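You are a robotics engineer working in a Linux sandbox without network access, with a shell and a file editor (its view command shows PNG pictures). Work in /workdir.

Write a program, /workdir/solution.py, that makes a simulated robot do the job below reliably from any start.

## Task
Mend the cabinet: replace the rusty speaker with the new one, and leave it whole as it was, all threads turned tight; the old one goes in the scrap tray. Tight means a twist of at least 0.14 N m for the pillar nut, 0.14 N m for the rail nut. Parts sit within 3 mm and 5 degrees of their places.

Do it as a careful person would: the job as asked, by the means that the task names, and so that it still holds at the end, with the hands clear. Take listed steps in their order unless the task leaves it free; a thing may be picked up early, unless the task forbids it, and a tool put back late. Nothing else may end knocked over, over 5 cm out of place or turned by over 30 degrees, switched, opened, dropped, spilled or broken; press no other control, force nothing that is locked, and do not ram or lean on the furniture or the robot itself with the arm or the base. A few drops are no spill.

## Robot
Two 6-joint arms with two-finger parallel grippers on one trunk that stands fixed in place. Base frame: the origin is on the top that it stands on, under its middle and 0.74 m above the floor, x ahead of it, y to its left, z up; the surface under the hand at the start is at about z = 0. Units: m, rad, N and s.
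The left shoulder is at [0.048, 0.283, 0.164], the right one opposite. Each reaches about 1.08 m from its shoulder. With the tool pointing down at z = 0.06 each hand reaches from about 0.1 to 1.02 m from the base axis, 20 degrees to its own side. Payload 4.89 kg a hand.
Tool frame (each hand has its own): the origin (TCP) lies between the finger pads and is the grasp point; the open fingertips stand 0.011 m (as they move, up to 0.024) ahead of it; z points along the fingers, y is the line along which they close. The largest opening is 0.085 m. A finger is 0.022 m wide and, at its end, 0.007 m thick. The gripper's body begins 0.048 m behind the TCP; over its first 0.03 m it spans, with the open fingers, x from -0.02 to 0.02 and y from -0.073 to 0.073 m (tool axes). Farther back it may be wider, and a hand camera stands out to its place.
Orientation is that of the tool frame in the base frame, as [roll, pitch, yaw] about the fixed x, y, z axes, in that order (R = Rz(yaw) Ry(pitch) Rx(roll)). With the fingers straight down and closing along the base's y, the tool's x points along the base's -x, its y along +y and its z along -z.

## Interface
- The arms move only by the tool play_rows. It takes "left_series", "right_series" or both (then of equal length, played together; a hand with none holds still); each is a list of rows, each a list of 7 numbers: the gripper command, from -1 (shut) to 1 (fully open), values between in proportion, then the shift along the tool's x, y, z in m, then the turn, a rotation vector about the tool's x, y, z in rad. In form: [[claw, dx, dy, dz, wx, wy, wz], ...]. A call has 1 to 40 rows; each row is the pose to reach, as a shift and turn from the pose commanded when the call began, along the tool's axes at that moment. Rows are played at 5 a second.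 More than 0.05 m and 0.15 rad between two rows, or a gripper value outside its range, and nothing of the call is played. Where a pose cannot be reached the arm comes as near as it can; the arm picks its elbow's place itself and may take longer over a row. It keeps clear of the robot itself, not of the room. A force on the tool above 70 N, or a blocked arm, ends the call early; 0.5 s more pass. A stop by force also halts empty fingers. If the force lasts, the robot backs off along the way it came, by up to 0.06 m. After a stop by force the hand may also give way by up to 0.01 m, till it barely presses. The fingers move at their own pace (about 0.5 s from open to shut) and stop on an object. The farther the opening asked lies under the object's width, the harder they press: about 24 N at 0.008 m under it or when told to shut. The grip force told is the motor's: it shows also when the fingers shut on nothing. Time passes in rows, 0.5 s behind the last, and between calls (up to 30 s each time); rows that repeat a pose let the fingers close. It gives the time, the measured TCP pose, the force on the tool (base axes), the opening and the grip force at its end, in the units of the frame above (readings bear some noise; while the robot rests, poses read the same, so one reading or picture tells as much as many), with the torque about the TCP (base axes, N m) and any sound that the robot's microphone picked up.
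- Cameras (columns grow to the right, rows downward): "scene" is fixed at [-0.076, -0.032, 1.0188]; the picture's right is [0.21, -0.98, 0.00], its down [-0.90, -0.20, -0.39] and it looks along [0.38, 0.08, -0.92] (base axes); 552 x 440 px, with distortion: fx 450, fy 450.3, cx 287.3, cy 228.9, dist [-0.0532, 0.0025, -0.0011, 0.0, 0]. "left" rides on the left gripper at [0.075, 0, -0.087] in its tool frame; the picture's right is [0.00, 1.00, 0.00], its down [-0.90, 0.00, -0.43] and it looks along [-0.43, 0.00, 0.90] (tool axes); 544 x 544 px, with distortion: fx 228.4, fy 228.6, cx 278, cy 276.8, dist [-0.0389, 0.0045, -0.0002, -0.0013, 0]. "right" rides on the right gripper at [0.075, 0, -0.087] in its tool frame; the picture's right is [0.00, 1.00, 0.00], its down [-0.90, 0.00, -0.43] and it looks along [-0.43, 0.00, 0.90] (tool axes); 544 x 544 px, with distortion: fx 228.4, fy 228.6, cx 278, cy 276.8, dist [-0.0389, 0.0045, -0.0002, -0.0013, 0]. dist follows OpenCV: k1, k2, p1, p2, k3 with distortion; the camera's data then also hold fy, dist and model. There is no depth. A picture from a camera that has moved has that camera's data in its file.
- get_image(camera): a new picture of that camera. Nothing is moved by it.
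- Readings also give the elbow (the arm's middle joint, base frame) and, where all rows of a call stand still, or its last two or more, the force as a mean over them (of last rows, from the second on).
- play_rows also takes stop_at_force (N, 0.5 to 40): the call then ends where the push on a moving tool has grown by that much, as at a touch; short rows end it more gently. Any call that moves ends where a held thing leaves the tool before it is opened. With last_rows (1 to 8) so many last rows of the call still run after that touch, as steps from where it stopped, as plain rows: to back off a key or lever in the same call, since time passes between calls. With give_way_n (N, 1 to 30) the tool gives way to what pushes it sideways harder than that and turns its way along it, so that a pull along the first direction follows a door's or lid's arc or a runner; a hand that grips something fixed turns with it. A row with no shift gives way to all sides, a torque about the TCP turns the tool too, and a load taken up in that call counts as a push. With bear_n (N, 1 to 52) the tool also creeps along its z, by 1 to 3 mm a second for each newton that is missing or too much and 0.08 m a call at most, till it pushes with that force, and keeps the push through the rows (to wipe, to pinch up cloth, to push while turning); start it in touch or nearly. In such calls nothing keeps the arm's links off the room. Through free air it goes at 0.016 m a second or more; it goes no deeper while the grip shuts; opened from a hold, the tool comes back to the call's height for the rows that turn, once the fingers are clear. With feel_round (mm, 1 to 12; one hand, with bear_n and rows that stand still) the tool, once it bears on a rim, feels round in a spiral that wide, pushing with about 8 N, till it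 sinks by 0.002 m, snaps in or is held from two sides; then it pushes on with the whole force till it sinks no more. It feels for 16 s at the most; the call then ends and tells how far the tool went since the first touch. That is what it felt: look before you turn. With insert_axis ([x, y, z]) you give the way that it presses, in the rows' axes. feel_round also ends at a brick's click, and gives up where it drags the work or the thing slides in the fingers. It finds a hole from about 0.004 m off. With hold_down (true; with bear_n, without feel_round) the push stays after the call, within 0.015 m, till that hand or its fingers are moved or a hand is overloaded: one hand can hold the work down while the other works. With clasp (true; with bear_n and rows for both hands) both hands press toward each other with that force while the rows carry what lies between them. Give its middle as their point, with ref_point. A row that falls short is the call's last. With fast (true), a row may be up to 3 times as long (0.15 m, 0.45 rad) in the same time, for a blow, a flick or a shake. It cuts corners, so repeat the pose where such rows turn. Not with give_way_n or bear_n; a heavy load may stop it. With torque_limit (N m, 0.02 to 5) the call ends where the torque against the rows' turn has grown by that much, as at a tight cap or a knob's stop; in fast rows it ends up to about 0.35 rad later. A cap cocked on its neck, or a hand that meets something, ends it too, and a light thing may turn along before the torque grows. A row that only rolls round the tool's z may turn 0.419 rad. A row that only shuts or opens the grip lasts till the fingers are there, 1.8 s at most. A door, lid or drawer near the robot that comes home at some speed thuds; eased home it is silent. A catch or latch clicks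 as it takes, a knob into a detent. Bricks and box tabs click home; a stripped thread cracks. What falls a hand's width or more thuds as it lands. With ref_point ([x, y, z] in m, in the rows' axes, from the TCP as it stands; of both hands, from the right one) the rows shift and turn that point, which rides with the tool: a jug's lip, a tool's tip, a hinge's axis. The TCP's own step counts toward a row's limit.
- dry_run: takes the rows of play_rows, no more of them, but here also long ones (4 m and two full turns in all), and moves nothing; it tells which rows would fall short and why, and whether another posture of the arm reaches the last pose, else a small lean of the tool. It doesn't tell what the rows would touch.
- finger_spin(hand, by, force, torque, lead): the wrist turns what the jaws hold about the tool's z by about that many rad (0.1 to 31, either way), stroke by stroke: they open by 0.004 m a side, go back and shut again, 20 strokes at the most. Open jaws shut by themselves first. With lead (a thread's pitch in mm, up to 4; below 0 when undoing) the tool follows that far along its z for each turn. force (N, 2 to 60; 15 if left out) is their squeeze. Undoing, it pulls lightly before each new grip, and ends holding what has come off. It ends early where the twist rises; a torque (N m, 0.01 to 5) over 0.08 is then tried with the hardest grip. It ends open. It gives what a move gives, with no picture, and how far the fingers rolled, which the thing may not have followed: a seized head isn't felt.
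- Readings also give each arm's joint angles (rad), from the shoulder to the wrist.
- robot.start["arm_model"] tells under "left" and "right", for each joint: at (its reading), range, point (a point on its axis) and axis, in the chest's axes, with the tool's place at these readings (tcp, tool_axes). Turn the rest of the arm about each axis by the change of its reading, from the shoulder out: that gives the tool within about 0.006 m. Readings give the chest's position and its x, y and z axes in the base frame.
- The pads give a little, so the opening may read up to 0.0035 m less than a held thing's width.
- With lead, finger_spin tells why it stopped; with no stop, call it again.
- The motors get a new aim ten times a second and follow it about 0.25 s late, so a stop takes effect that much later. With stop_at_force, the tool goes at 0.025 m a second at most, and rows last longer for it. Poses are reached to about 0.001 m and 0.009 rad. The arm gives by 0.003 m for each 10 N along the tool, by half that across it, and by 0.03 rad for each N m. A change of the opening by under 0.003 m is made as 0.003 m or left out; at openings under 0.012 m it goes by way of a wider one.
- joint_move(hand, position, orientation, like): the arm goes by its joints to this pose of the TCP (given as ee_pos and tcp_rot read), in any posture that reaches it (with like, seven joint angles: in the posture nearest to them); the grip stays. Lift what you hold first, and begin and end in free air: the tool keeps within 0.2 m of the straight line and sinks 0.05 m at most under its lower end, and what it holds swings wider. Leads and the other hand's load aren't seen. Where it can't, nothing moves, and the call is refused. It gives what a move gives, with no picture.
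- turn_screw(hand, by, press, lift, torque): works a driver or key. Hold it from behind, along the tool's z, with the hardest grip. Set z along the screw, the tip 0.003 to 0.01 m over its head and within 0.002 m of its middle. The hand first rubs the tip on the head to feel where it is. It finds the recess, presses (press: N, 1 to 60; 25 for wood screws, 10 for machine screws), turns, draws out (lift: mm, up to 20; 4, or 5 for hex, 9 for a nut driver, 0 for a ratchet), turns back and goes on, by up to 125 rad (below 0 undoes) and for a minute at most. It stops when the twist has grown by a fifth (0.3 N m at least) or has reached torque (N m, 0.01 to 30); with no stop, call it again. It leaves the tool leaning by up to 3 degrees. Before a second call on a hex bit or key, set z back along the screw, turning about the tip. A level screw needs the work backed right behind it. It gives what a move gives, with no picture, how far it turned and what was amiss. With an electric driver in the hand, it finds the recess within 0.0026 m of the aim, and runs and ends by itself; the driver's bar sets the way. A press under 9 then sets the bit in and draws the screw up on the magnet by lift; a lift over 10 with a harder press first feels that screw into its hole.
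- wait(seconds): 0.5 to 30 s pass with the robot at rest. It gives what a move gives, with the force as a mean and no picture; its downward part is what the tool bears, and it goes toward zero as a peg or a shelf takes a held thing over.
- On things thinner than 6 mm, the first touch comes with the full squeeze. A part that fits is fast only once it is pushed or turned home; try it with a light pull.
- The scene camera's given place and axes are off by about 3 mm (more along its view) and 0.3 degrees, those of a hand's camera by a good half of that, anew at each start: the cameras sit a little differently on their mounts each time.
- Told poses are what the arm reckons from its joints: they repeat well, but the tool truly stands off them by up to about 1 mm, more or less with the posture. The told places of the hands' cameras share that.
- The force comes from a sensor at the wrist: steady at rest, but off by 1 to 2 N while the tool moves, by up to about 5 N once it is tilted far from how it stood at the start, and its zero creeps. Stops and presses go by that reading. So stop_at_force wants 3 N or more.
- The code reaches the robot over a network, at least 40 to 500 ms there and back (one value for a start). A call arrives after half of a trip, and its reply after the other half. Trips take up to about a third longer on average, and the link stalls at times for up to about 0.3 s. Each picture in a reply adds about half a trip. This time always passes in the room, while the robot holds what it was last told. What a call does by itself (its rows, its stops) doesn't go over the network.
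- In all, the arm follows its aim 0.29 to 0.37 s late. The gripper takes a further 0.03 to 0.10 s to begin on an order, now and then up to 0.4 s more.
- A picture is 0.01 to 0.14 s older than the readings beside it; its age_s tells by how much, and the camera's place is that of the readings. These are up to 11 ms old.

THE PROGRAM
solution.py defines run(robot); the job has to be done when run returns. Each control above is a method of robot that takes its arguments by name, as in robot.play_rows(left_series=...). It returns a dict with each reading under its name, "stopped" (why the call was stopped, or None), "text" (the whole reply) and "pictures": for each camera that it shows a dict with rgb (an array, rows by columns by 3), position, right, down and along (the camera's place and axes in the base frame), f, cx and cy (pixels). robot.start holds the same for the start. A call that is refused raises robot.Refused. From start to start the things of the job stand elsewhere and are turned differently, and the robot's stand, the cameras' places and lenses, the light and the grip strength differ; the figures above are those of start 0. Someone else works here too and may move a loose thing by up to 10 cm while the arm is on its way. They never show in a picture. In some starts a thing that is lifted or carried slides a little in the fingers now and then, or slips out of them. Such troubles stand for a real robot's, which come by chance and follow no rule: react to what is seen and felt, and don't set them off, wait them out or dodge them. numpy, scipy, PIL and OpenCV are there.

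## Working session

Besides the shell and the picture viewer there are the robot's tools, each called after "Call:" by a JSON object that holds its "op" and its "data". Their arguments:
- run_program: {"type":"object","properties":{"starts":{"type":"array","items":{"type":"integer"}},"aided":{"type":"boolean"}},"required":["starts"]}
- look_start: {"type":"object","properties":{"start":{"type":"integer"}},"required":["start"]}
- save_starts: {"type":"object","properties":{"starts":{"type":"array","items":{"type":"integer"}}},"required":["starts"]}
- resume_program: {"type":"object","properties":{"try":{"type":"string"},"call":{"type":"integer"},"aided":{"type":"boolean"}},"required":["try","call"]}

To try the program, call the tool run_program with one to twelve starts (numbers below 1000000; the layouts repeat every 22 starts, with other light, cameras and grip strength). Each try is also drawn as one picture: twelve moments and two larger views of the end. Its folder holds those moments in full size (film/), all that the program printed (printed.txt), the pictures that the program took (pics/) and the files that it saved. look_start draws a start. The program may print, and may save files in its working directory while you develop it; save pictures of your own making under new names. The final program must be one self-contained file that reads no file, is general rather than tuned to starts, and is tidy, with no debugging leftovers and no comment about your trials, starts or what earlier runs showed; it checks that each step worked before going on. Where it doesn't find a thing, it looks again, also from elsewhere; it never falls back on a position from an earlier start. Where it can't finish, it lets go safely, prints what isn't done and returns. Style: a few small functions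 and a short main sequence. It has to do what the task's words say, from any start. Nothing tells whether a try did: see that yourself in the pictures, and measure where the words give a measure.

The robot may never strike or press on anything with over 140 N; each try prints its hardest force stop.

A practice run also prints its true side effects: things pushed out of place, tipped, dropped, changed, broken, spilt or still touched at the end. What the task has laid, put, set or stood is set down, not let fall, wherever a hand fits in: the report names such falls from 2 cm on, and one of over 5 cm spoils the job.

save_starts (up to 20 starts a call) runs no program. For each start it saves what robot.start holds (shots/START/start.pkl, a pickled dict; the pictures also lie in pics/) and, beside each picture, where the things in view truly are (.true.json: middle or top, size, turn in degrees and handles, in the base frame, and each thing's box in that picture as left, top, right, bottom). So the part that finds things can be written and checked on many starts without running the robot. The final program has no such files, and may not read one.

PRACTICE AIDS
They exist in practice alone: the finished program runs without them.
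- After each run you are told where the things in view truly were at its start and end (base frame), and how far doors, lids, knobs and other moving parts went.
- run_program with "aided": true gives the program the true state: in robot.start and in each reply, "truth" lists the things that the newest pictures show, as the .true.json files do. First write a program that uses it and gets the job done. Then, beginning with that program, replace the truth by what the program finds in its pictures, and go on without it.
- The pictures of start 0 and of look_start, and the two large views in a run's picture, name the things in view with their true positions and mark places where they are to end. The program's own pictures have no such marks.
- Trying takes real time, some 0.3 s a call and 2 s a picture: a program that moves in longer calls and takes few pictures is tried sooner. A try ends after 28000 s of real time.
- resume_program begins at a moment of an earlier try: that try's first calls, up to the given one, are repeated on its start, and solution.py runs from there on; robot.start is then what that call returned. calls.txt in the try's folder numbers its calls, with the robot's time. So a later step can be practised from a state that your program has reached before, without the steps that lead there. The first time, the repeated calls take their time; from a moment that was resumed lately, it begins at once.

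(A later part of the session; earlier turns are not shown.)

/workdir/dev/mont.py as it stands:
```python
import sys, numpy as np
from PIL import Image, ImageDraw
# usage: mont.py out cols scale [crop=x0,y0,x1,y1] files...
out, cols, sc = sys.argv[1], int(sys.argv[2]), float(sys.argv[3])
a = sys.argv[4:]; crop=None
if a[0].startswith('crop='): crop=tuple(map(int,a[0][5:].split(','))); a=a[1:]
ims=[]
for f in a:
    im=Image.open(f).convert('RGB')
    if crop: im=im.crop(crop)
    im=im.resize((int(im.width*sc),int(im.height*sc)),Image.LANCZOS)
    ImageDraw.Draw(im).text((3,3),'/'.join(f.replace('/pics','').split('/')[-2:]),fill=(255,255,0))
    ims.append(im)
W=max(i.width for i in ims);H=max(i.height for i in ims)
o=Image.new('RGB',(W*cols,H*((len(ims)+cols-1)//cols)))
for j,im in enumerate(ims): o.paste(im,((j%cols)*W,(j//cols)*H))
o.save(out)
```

```bash
cd /workdir && grep -n -B22 -A22 -m1 "in_hand (.* -71.5 " runs/010_start46/log.txt | cut -c1-200; echo; echo; grep -n -B14 -A12 -m1 "in_hand (.* -70.9 " runs/010_start42/log.txt | cut -c1-200;  echo; echo; grep -n -B14 -A8 -m1 "in_hand (.* -31.9 " runs/010_start30/log.txt | cut -c1-200
```

```text
154-107 take_out.find_cabinet.look LOOK pillar n [314,-350,31] y-13 t0
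155-    = fit (184.8 -34.9 0.0 | -0.00 -0.00 -87.94) 0.91
156-108 travel.go.play t316 [145.0,-78.2,200.0] q-1.53 F [1.1,-1.1,0.3] T [0.15,0.17,0.01] w32.5 g0   
157-109 travel.go.play t318 [145.3,-78.2,123.2] q-1.53 F [1.0,-0.4,-0.2] T [0.05,0.16,0.0] w32.5 g0   
158-110 move.take_out.look LOOK 
159-    = bore [144.26, -77.65, 81.0]
160-111 take_out.go.play t320 [144.6,-77.1,92.3] q-1.53 F [0.9,-0.2,0.6] T [0.03,0.12,0.0] w32.5 g0 {'stop_at_force': 8}  
161-112 take_out.unscrew.play t322 [144.7,-77.0,92.5] q-1.53 F [0.9,-0.1,0.5] T [0.01,0.1,0.01] w32.5 g0   
162-113 take_out.unscrew.play t329 [145.0,-77.2,93.3] q0.69 F [4.4,-3.5,-5.3] T [0.18,0.05,-0.03] w24.1 g30   
163-114 take_out.unscrew.play t338 [144.9,-77.2,94.1] q0.82 F [4.7,-2.6,-5.4] T [0.07,0.16,-0.02] w22.0 g26   
164-115 take_out.unscrew.play t347 [145.1,-77.3,95.0] q0.76 F [4.7,-0.0,-6.5] T [0.1,0.15,-0.03] w24.1 g28   
165-116 take_out.unscrew.play t356 [144.9,-77.3,96.0] q0.71 F [4.4,-3.1,-5.7] T [0.1,0.16,0.03] w22.0 g25   
166-117 take_out.unscrew.play t364 [144.9,-77.3,96.3] q0.66 F [4.6,-2.6,-5.4] T [0.08,0.2,-0.01] w24.1 g28   
167-118 take_out.unscrew.play t373 [144.5,-77.8,97.3] q0.79 F [1.0,-2.8,-5.0] T [0.07,0.08,-0.02] w22.3 g25   
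168-119 take_out.unscrew.play t382 [144.2,-77.3,99.7] q0.74 F [1.7,-0.2,-0.5] T [-0.02,0.25,-0.01] w23.5 g27   
169-120 hold.grip.play t383 [144.2,-77.3,99.7] q0.74 F [1.7,-0.0,-0.6] T [-0.02,0.25,-0.01] w23.5 g27   
170-121 lift.go.play t385 [144.1,-76.4,125.1] q0.74 F [0.5,0.2,-0.4] T [-0.03,0.09,-0.02] w23.5 g28 {'stop_at_force': 15}  
171-122 take_out.roll.play t387 [144.1,-76.5,125.5] q-1.53 F [0.4,-0.4,-0.6] T [0.04,0.07,0.0] w23.5 g27   
172-123 rise.go.play t388 [144.0,-76.4,200.1] q-1.54 F [1.0,0.4,-0.7] T [-0.04,0.15,-0.01] w23.5 g27   
173-124 travel.go.play t391 [320.4,-394.7,200.0] q-1.80 F [0.9,0.1,0.0] T [-0.02,0.14,-0.02] w23.5 g27   
174-125 park.set_down.look LOOK pillar n [321,-394,157] y-45 t2
175-    = bore [320.5, -392.91, 187.9]
176:    = in_hand (0.0 0.0 -71.5 | 0.00 0.00 0.00)
177-126 set_down.go.play t393 [320.9,-394.2,83.5] q-1.80 F [1.4,-0.7,-0.9] T [0.11,0.22,0.0] w23.5 g28   
178-127 touch.go.play t394 [321.2,-394.7,73.9] q-1.80 F [1.6,0.2,1.1] T [-0.07,0.19,-0.01] w23.5 g27 {'stop_at_force': 4} STOP6: the force on the tool changed by as much  
179-128 release.grip.play t396 [321.2,-394.7,73.9] q-1.80 F [1.2,0.4,0.4] T [-0.03,0.13,-0.01] w32.8 g0   
180-129 rise.go.play t397 [321.0,-394.8,120.1] q-1.80 F [1.2,-0.1,0.2] T [0.02,0.21,-0.02] w32.8 g0   
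181-130 rise.go.play t398 [322.1,-394.7,199.4] q-1.80 F [0.8,0.1,0.2] T [0.01,0.14,-0.01] w32.8 g0   
182-131 travel.go.play t401 [184.3,-35.4,200.1] q-1.53 F [1.9,-0.5,0.0] T [0.08,0.26,-0.01] w32.8 g0   
183-132 take_out.find_cabinet.look LOOK pillar n [321,-395,31] y-45 t0
184-    = fit (184.7 -34.6 0.0 | -0.00 -0.00 -87.94) 0.93
185-133 travel.go.play t403 [141.2,6.3,200.4] q-1.53 F [1.4,-0.4,-0.5] T [0.08,0.2,-0.03] w32.8 g0   
186-134 travel.go.play t404 [141.8,6.4,123.6] q-1.53 F [0.9,0.2,0.5] T [-0.03,0.13,0.01] w32.5 g0   
187-135 move.take_out.look LOOK 
188-    = bore [140.96, 6.23, 81.0]
189-136 take_out.go.play t407 [141.0,6.8,92.4] q-1.52 F [0.9,-0.2,0.3] T [0.04,0.13,-0.02] w32.5 g0 {'stop_at_force': 8}  
190-137 take_out.unscrew.play t408 [141.0,6.8,92.4] q-1.52 F [0.6,-0.1,0.5] T [0.03,0.07,-0.03] w32.5 g0   
191-138 take_out.unscrew.play t416 [141.3,6.7,92.9] q0.87 F [4.2,0.5,-5.5] T [0.09,0.04,-0.02] w24.1 g30   
192-139 take_out.unscrew.play t424 [141.5,6.9,94.0] q0.82 F [5.4,1.4,-5.1] T [-0.06,0.22,-0.04] w22.3 g26   
193-140 take_out.unscrew.play t433 [141.4,6.5,94.6] q0.94 F [1.8,0.7,-5.3] T [0.02,0.12,0.04] w24.1 g28   
194-141 take_out.unscrew.play t442 [141.4,6.9,95.4] q0.90 F [5.2,0.3,-4.2] T [0.2,0.11,0.02] w22.0 g26   
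195-142 take_out.unscrew.play t450 [141.3,6.7,96.3] q0.84 F [4.6,0.7,-4.9] T [0.14,0.15,-0.02] w24.1 g28   
196-143 take_out.unscrew.play t459 [141.2,6.4,96.9] q0.79 F [1.8,0.9,-5.0] T [0.0,0.21,0.01] w22.0 g26   
197-144 take_out.unscrew.play t468 [141.5,6.9,99.5] q0.91 F [0.7,-0.5,0.2] T [0.1,0.08,-0.02] w22.0 g24   
198-145 hold.grip.play t469 [141.4,6.9,99.5] q0.91 F [0.7,-0.5,0.2] T [0.1,0.08,-0.01] w22.0 g24   


399-281 move.pick_up.look LOOK 
400-    = bore [320.24, -394.8, 62.0]
401-    = find (320.2 -394.8 0.0 | 0.00 0.00 -103.13)
402-282 pick_up.go.play t775 [319.9,-394.7,94.0] q-1.80 F [0.1,-0.4,-0.4] T [0.05,-0.01,0.0] w32.3 g0   
403-283 pick_up.go.play t777 [320.1,-394.9,73.4] q-1.80 F [-0.1,-0.5,-0.6] T [0.06,-0.04,0.0] w32.3 g0 {'stop_at_force': 8}  
404-284 hold.grip.play t779 [320.1,-394.9,73.5] q-1.81 F [-0.1,-0.4,0.1] T [0.03,-0.03,-0.01] w22.5 g36   
405-285 move.pick_up.look LOOK pillar n [321,-396,31] y-16 t0
406-    = bore [319.78, -394.87, 62.0]
407-286 lift.go.play t781 [320.5,-394.6,98.4] q-1.81 F [0.2,-0.1,-1.3] T [0.0,0.0,-0.03] w22.5 g37 {'stop_at_force': 15}  
408-287 move.put_in.play t783 [320.5,-394.6,98.3] q-1.81 F [0.2,-0.1,-1.2] T [0.0,-0.04,-0.03] w22.5 g37   
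409-288 rise.go.play t785 [320.2,-394.6,199.4] q-1.81 F [0.2,-0.4,-1.1] T [0.05,0.01,-0.03] w22.1 g44   
410-289 travel.go.play t788 [201.7,-38.2,197.9] q-1.42 F [0.1,-0.5,-0.8] T [0.05,-0.02,-0.02] w22.1 g43   
411-290 put_over_studs.find_cabinet.look LOOK pillar n [203,-38,158] y8 t0
412-    = bore [201.52, -36.12, 186.24]
413:    = in_hand (0.3 -0.4 -70.9 | -0.06 -0.09 0.37)
414-    = fit (203.8 -38.3 -0.0 | -0.00 0.00 -81.44) 0.91
415-291 line_up.go.play t790 [169.3,-86.5,110.6] q-1.42 F [-0.2,-0.1,-0.6] T [0.01,-0.03,-0.01] w22.1 g43   
416-292 put_over_studs.line_up.look LOOK pillar n [170,-86,71] y8 t0
417-    = bore [169.37, -86.3, 101.77]
418-    = in_hand (0.3 -0.4 -71.0 | -0.06 -0.09 0.37)
419-293 line_up.go.play t792 [169.3,-85.4,109.6] q-1.43 F [0.6,-0.2,-0.5] T [0.03,0.09,-0.01] w22.1 g43   
420-294 put_over_studs.line_up.look LOOK pillar n [170,-85,70] y8 t0
421-    = bore [169.08, -85.34, 100.78]
422-    = in_hand (0.3 -0.4 -71.0 | -0.06 -0.09 0.37)
423-295 line_up.go.play t793 [169.4,-85.7,109.3] q-1.43 F [-0.3,-0.1,-0.4] T [-0.01,-0.04,-0.01] w22.1 g44   
424-296 put_over_studs.line_up.look LOOK pillar n [170,-86,69] y8 t1
425-    = bore [169.4, -85.52, 100.52]


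737-525 move.pick_up.look LOOK 
738-    = bore [308.67, -305.21, 17.0]
739-    = find (308.7 -305.2 0.0 | 0.00 0.00 -103.13)
740-526 pick_up.go.play t1145 [309.2,-305.3,49.8] q-1.80 F [0.9,-0.3,0.0] T [0.05,0.07,0.01] w32.5 g0   
741-527 pick_up.go.play t1147 [310.0,-305.0,29.1] q-1.80 F [0.8,-0.2,-0.2] T [0.05,0.07,0.01] w32.5 g0 {'stop_at_force': 8}  
742-528 hold.grip.play t1148 [310.0,-305.0,29.2] q-1.80 F [0.7,-0.1,0.2] T [0.08,0.07,0.0] w24.0 g34   
743-529 move.pick_up.look LOOK rail nut [310,-306,9] y-38 t2
744-    = bore [309.13, -305.18, 17.0]
745-530 lift.go.play t1150 [309.7,-305.1,54.5] q-1.80 F [0.9,-0.6,-0.8] T [0.11,0.08,-0.01] w24.0 g34 {'stop_at_force': 15}  
746-531 move.put_in.play t1151 [309.6,-305.1,54.4] q-1.80 F [0.8,-0.5,-0.8] T [0.08,0.09,-0.01] w24.0 g34   
747-532 rise.go.play t1153 [309.1,-305.0,200.5] q-1.80 F [0.6,-0.6,-0.4] T [0.11,0.03,0.0] w24.0 g33   
748-533 travel.go.play t1155 [176.6,-64.4,200.0] q-1.54 F [1.1,-0.2,-1.0] T [0.05,0.09,-0.01] w24.0 g34   
749-534 put_over_studs.find_cabinet.look LOOK rail nut [177,-65,177] y-23 t1
750-    = bore [176.57, -66.37, 187.92]
751:    = in_hand (0.4 -0.7 -31.9 | -0.13 -0.03 -0.29)
752-    = fit (177.0 -64.6 0.0 | 0.00 0.00 -87.92) 0.84
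753-535 line_up.go.play t1156 [173.1,64.5,146.8] q-1.52 F [0.9,-0.4,-0.5] T [0.09,0.09,0.0] w24.0 g34   
754-536 put_over_studs.line_up.look LOOK rail nut [173,64,123] y-22 t1
755-    = bore [172.23, 64.4, 131.83]
756-    = in_hand (0.4 -0.7 -31.9 | -0.13 -0.03 -0.29)
757-537 line_up.go.play t1157 [174.0,64.3,147.5] q-1.53 F [0.7,-0.4,-0.2] T [0.08,0.05,-0.01] w24.0 g34   
758-538 put_over_studs.line_up.look LOOK rail nut [174,64,125] y-23 t1
759-    = bore [173.48, 64.2, 132.74]
```

```bash
cd /workdir && grep -n -B16 -A36 -m1 "in_hand (.* -63.4 " runs/010_start46/log.txt | cut -c1-200
```

```text
283-206 travel.go.play t623 [49.1,221.3,200.5] q-1.76 F [2.0,-0.1,0.7] T [0.05,0.28,0.0] w75.7 g0   
284-207 travel.go.play t625 [49.4,221.3,110.9] q-1.76 F [0.5,0.4,0.0] T [-0.07,0.08,0.0] w75.1 g0   
285-208 move.pick_up.look LOOK 
286-    = fit (49.4 221.1 0.0 | 0.00 -0.00 -100.57) 0.92
287-    = find (49.4 221.1 0.0 | 0.00 -0.00 -100.57)
288-209 pick_up.go.play t626 [49.3,221.4,77.1] q-1.75 F [1.4,0.1,0.3] T [-0.01,0.21,0.0] w75.7 g0   
289-210 pick_up.go.play t628 [49.2,221.3,56.9] q-1.76 F [1.0,0.2,0.0] T [-0.04,0.14,0.01] w75.1 g0 {'stop_at_force': 8}  
290-211 hold.grip.play t629 [49.2,221.2,57.3] q-1.75 F [1.3,-0.6,1.2] T [-0.05,0.36,0.05] w56.0 g30   
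291-212 lift.go.play t631 [49.0,220.7,82.6] q-1.76 F [0.0,0.0,-4.5] T [0.01,0.0,-0.01] w56.0 g30 {'stop_at_force': 15}  
292-213 move.put_in.play t633 [49.0,220.7,82.4] q-1.76 F [0.3,-0.2,-4.3] T [0.02,0.04,-0.02] w56.0 g30   
293-214 rise.go.play t634 [48.7,221.0,200.4] q-1.76 F [1.4,0.4,-4.3] T [-0.05,0.19,0.0] w56.0 g30   
294-215 travel.go.play t637 [184.4,-34.7,200.0] q-1.53 F [1.0,0.0,-3.9] T [-0.02,0.18,0.0] w55.7 g30   
295-216 put_over_studs.find_cabinet.look LOOK new spea [185,-35,162] y-93 t0
296-    = fit (186.2 -36.0 144.1 | 3.53 -2.44 -92.22) 0.52
297-    = fit (184.2 -35.3 136.5 | 0.19 -0.36 -93.08) 0.98
298-    = fit (184.2 -35.3 136.5 | 0.19 -0.38 -93.09) 0.97
299:    = in_hand (0.3 -0.1 -63.4 | 0.18 -0.22 -5.34)
300-    = fit (184.5 -34.9 0.0 | -0.00 -0.00 -87.92) 0.82
301-217 line_up.go.play t639 [185.0,-33.1,102.2] q-1.44 F [0.8,-0.1,-3.9] T [0.01,0.14,0.02] w55.7 g29   
302-218 put_over_studs.line_up.look LOOK new spea [185,-33,65] y-88 t1
303-    = fit (184.6 -32.7 38.8 | -0.01 0.52 -87.68) 0.93
304-    = fit (184.6 -32.7 38.8 | 0.00 0.48 -87.66) 0.93
305-    = fit (186.1 -31.2 34.7 | -0.18 7.04 -87.54) 0.55
306-    = in_hand (0.1 -0.2 -63.5 | 0.06 -0.07 -5.29)
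307-219 line_up.go.play t640 [184.9,-33.9,102.1] q-1.44 F [1.3,-0.2,-4.4] T [0.04,0.2,0.0] w55.7 g30   
308-220 put_over_studs.line_up.look LOOK new spea [185,-34,64] y-88 t0
309-    = fit (184.2 -34.2 38.5 | -0.05 -0.03 -87.76) 0.92
310-    = fit (184.2 -34.2 38.5 | -0.04 -0.06 -87.76) 0.92
311-    = fit (185.6 -32.7 34.4 | -0.19 6.65 -87.60) 0.58
312-    = in_hand (0.1 -0.2 -63.5 | 0.10 -0.13 -5.35)
313-221 touch.go.play t642 [185.3,-33.6,89.5] q-1.44 F [1.5,0.1,-3.9] T [0.0,0.24,-0.02] w55.7 g29 {'stop_at_force': 4}  
314-222 put_in.put_over_studs.look LOOK new spea [186,-34,52] y-88 t0
315-    = fit (185.1 -33.7 25.7 | -0.13 -0.00 -87.68) 0.9
316-    = fit (185.2 -33.7 25.6 | -0.09 -0.04 -87.70) 0.88
317-    = fit (186.6 -32.2 21.6 | -0.62 6.45 -87.56) 0.52
318-    = in_hand (0.0 -0.3 -63.5 | 0.03 -0.07 -5.26)
319-223 touch.go.play t645 [185.3,-33.2,79.6] q-1.44 F [1.1,0.5,-1.9] T [-0.05,0.15,0.0] w55.7 g30 {'stop_at_force': 4} STOP5: the force on the tool changed by as much  
320-224 release.grip.play t646 [185.3,-33.2,79.6] q-1.44 F [1.1,0.3,0.0] T [-0.04,0.18,-0.01] w75.1 g0   
321-225 rise.go.play t647 [185.5,-33.3,119.7] q-1.44 F [0.9,-0.3,-0.4] T [0.03,0.15,0.0] w75.1 g0   
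322-226 install.fasten.look LOOK new spea [186,-34,42] y-88 t0
323-    = fit (185.6 -33.9 16.1 | 0.49 -0.54 -88.00) 0.86
324-227 rise.go.play t649 [185.2,-33.6,200.4] q-1.44 F [1.6,-0.5,0.1] T [0.06,0.24,-0.02] w75.1 g0   
325-228 travel.go.play t652 [313.0,-350.4,240.7] q-1.80 F [1.6,-0.3,-0.4] T [0.0,0.24,-0.01] w75.1 g0   
326-229 pick_up.search.look LOOK 
327-    = bore [314.08, -350.64, 62.0]
328-    = find (314.1 -350.6 0.0 | 0.00 0.00 -103.13)
329-230 travel.go.play t653 [313.7,-350.6,200.2] q-1.79 F [1.1,0.4,0.3] T [-0.07,0.18,0.02] w31.6 g0   
330-231 travel.go.play t655 [314.4,-349.9,110.4] q-1.80 F [1.5,-0.2,0.0] T [0.04,0.23,0.0] w31.6 g0   
331-232 move.pick_up.look LOOK 
332-    = bore [313.82, -349.8, 62.0]
333-    = find (313.8 -349.8 0.0 | 0.00 0.00 -103.13)
334-233 pick_up.go.play t656 [314.4,-349.7,93.6] q-1.80 F [1.5,0.2,-0.2] T [-0.05,0.24,-0.01] w31.6 g0   
335-234 pick_up.go.play t658 [314.5,-349.9,74.1] q-1.80 F [1.4,0.1,0.6] T [-0.02,0.2,0.02] w31.6 g0 {'stop_at_force': 8}  
```

```bash
cd /workdir && ls runs/010_start46/pics | grep png | tr '\n' ' ' | cut -c1-1500; echo; grep -n "LOOK" runs/010_start46/log.txt | cut -c1-70 | sed -n '20,48p'
```

```text
000_left.png 000_right.png 000_scene.png 006_right.png 007_right.png 012_right.png 014_right.png 017_right.png 019_right.png 022_right.png 025_right.png 049_right.png 058_right.png 061_right.png 083_right.png 091_right.png 101_right.png 109_right.png 112_right.png 131_right.png 139_right.png 142_right.png 160_right.png 168_right.png 171_right.png 189_right.png 196_right.png 199_right.png 217_right.png 224_right.png 227_right.png 237_right.png 240_right.png 241_right.png 249_right.png 252_right.png 260_right.png 262_right.png 264_right.png 266_right.png 270_right.png 273_right.png 277_right.png 281_right.png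 286_right.png 288_right.png 290_right.png 292_right.png 294_right.png 300_right.png 328_right.png 332_right.png 336_right.png 341_right.png 343_right.png 345_right.png 347_right.png 353_right.png 381_right.png 384_right.png 388_right.png 393_right.png 395_right.png 397_right.png 404_right.png 431_right.png 434_right.png 438_right.png 444_right.png 446_right.png 448_right.png 450_right.png 452_right.png 454_right.png 460_right.png 486_right.png 489_right.png 498_right.png 500_right.png 502_right.png 504_right.png 506_right.png 510_right.png 513_right.png 516_right.png 520_right.png 525_right.png 527_right.png 530_right.png 535_right.png 563_right.png 566_right.png 574_right.png 576_right.png 578_right.png 580_right.png 583_right.png 587_right.png 592_right.png 594_right.png 596_right.png 602_right.png 

174:125 park.set_down.look LOOK pillar n [321,-394,157] y-45 t2
183:132 take_out.find_cabinet.look LOOK pillar n [321,-395,31] y-45 t0
187:135 move.take_out.look LOOK 
203:150 park.set_down.look LOOK practice [197,-34,54] y-88 t0; pillar 
212:157 take_out.find_cabinet.look LOOK pillar n [329,-440,31] y-58 t0
216:160 move.take_out.look LOOK 
232:175 park.set_down.look LOOK pillar n [337,-484,158] y-36 t0
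241:182 take_out.find_cabinet.look LOOK pillar n [335,-486,31] y-36 t0
245:185 take_out.note_terminal.look LOOK 
254:194 scrap.search.look LOOK rusty sp [280,-30,289] y-180 t0
263:197 move.scrap.look LOOK rusty sp [244,248,75] y-91 t1
269:198 scrap.set_down.look LOOK 
280:205 pick_up.search.look LOOK rusty sp [244,250,30] y-90 t0
285:208 move.pick_up.look LOOK 
295:216 put_over_studs.find_cabinet.look LOOK new spea [185,-35,162] y
302:218 put_over_studs.line_up.look LOOK new spea [185,-33,65] y-88 t1
308:220 put_over_studs.line_up.look LOOK new spea [185,-34,64] y-88 t0
314:222 put_in.put_over_studs.look LOOK new spea [186,-34,52] y-88 t0
322:226 install.fasten.look LOOK new spea [186,-34,42] y-88 t0
326:229 pick_up.search.look LOOK 
331:232 move.pick_up.look LOOK 
337:236 move.pick_up.look LOOK pillar n [314,-350,31] y-13 t1
343:241 put_over_studs.find_cabinet.look LOOK pillar n [183,-35,155] y
348:243 put_over_studs.line_up.look LOOK pillar n [228,-76,70] y2 t0
352:245 put_over_studs.line_up.look LOOK pillar n [228,-74,69] y2 t1
356:247 put_over_studs.line_up.look LOOK pillar n [228,-75,70] y2 t1
360:249 put_in.put_over_studs.look LOOK pillar n [228,-75,57] y2 t1
368:255 install.fasten.look LOOK pillar n [228,-75,55] y-88 t0
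395:281 pick_up.search.look LOOK new spea [185,-34,42] y-88 t0; pillar
```

```bash
cd /workdir && P=runs/010_start46/pics; python3 dev/mont.py /tmp/m.png 3 0.9 $P/022_right.png $P/227_right.png $P/241_right.png $P/249_right.png $P/273_right.png $P/286_right.png
```

```text
(no output)
```

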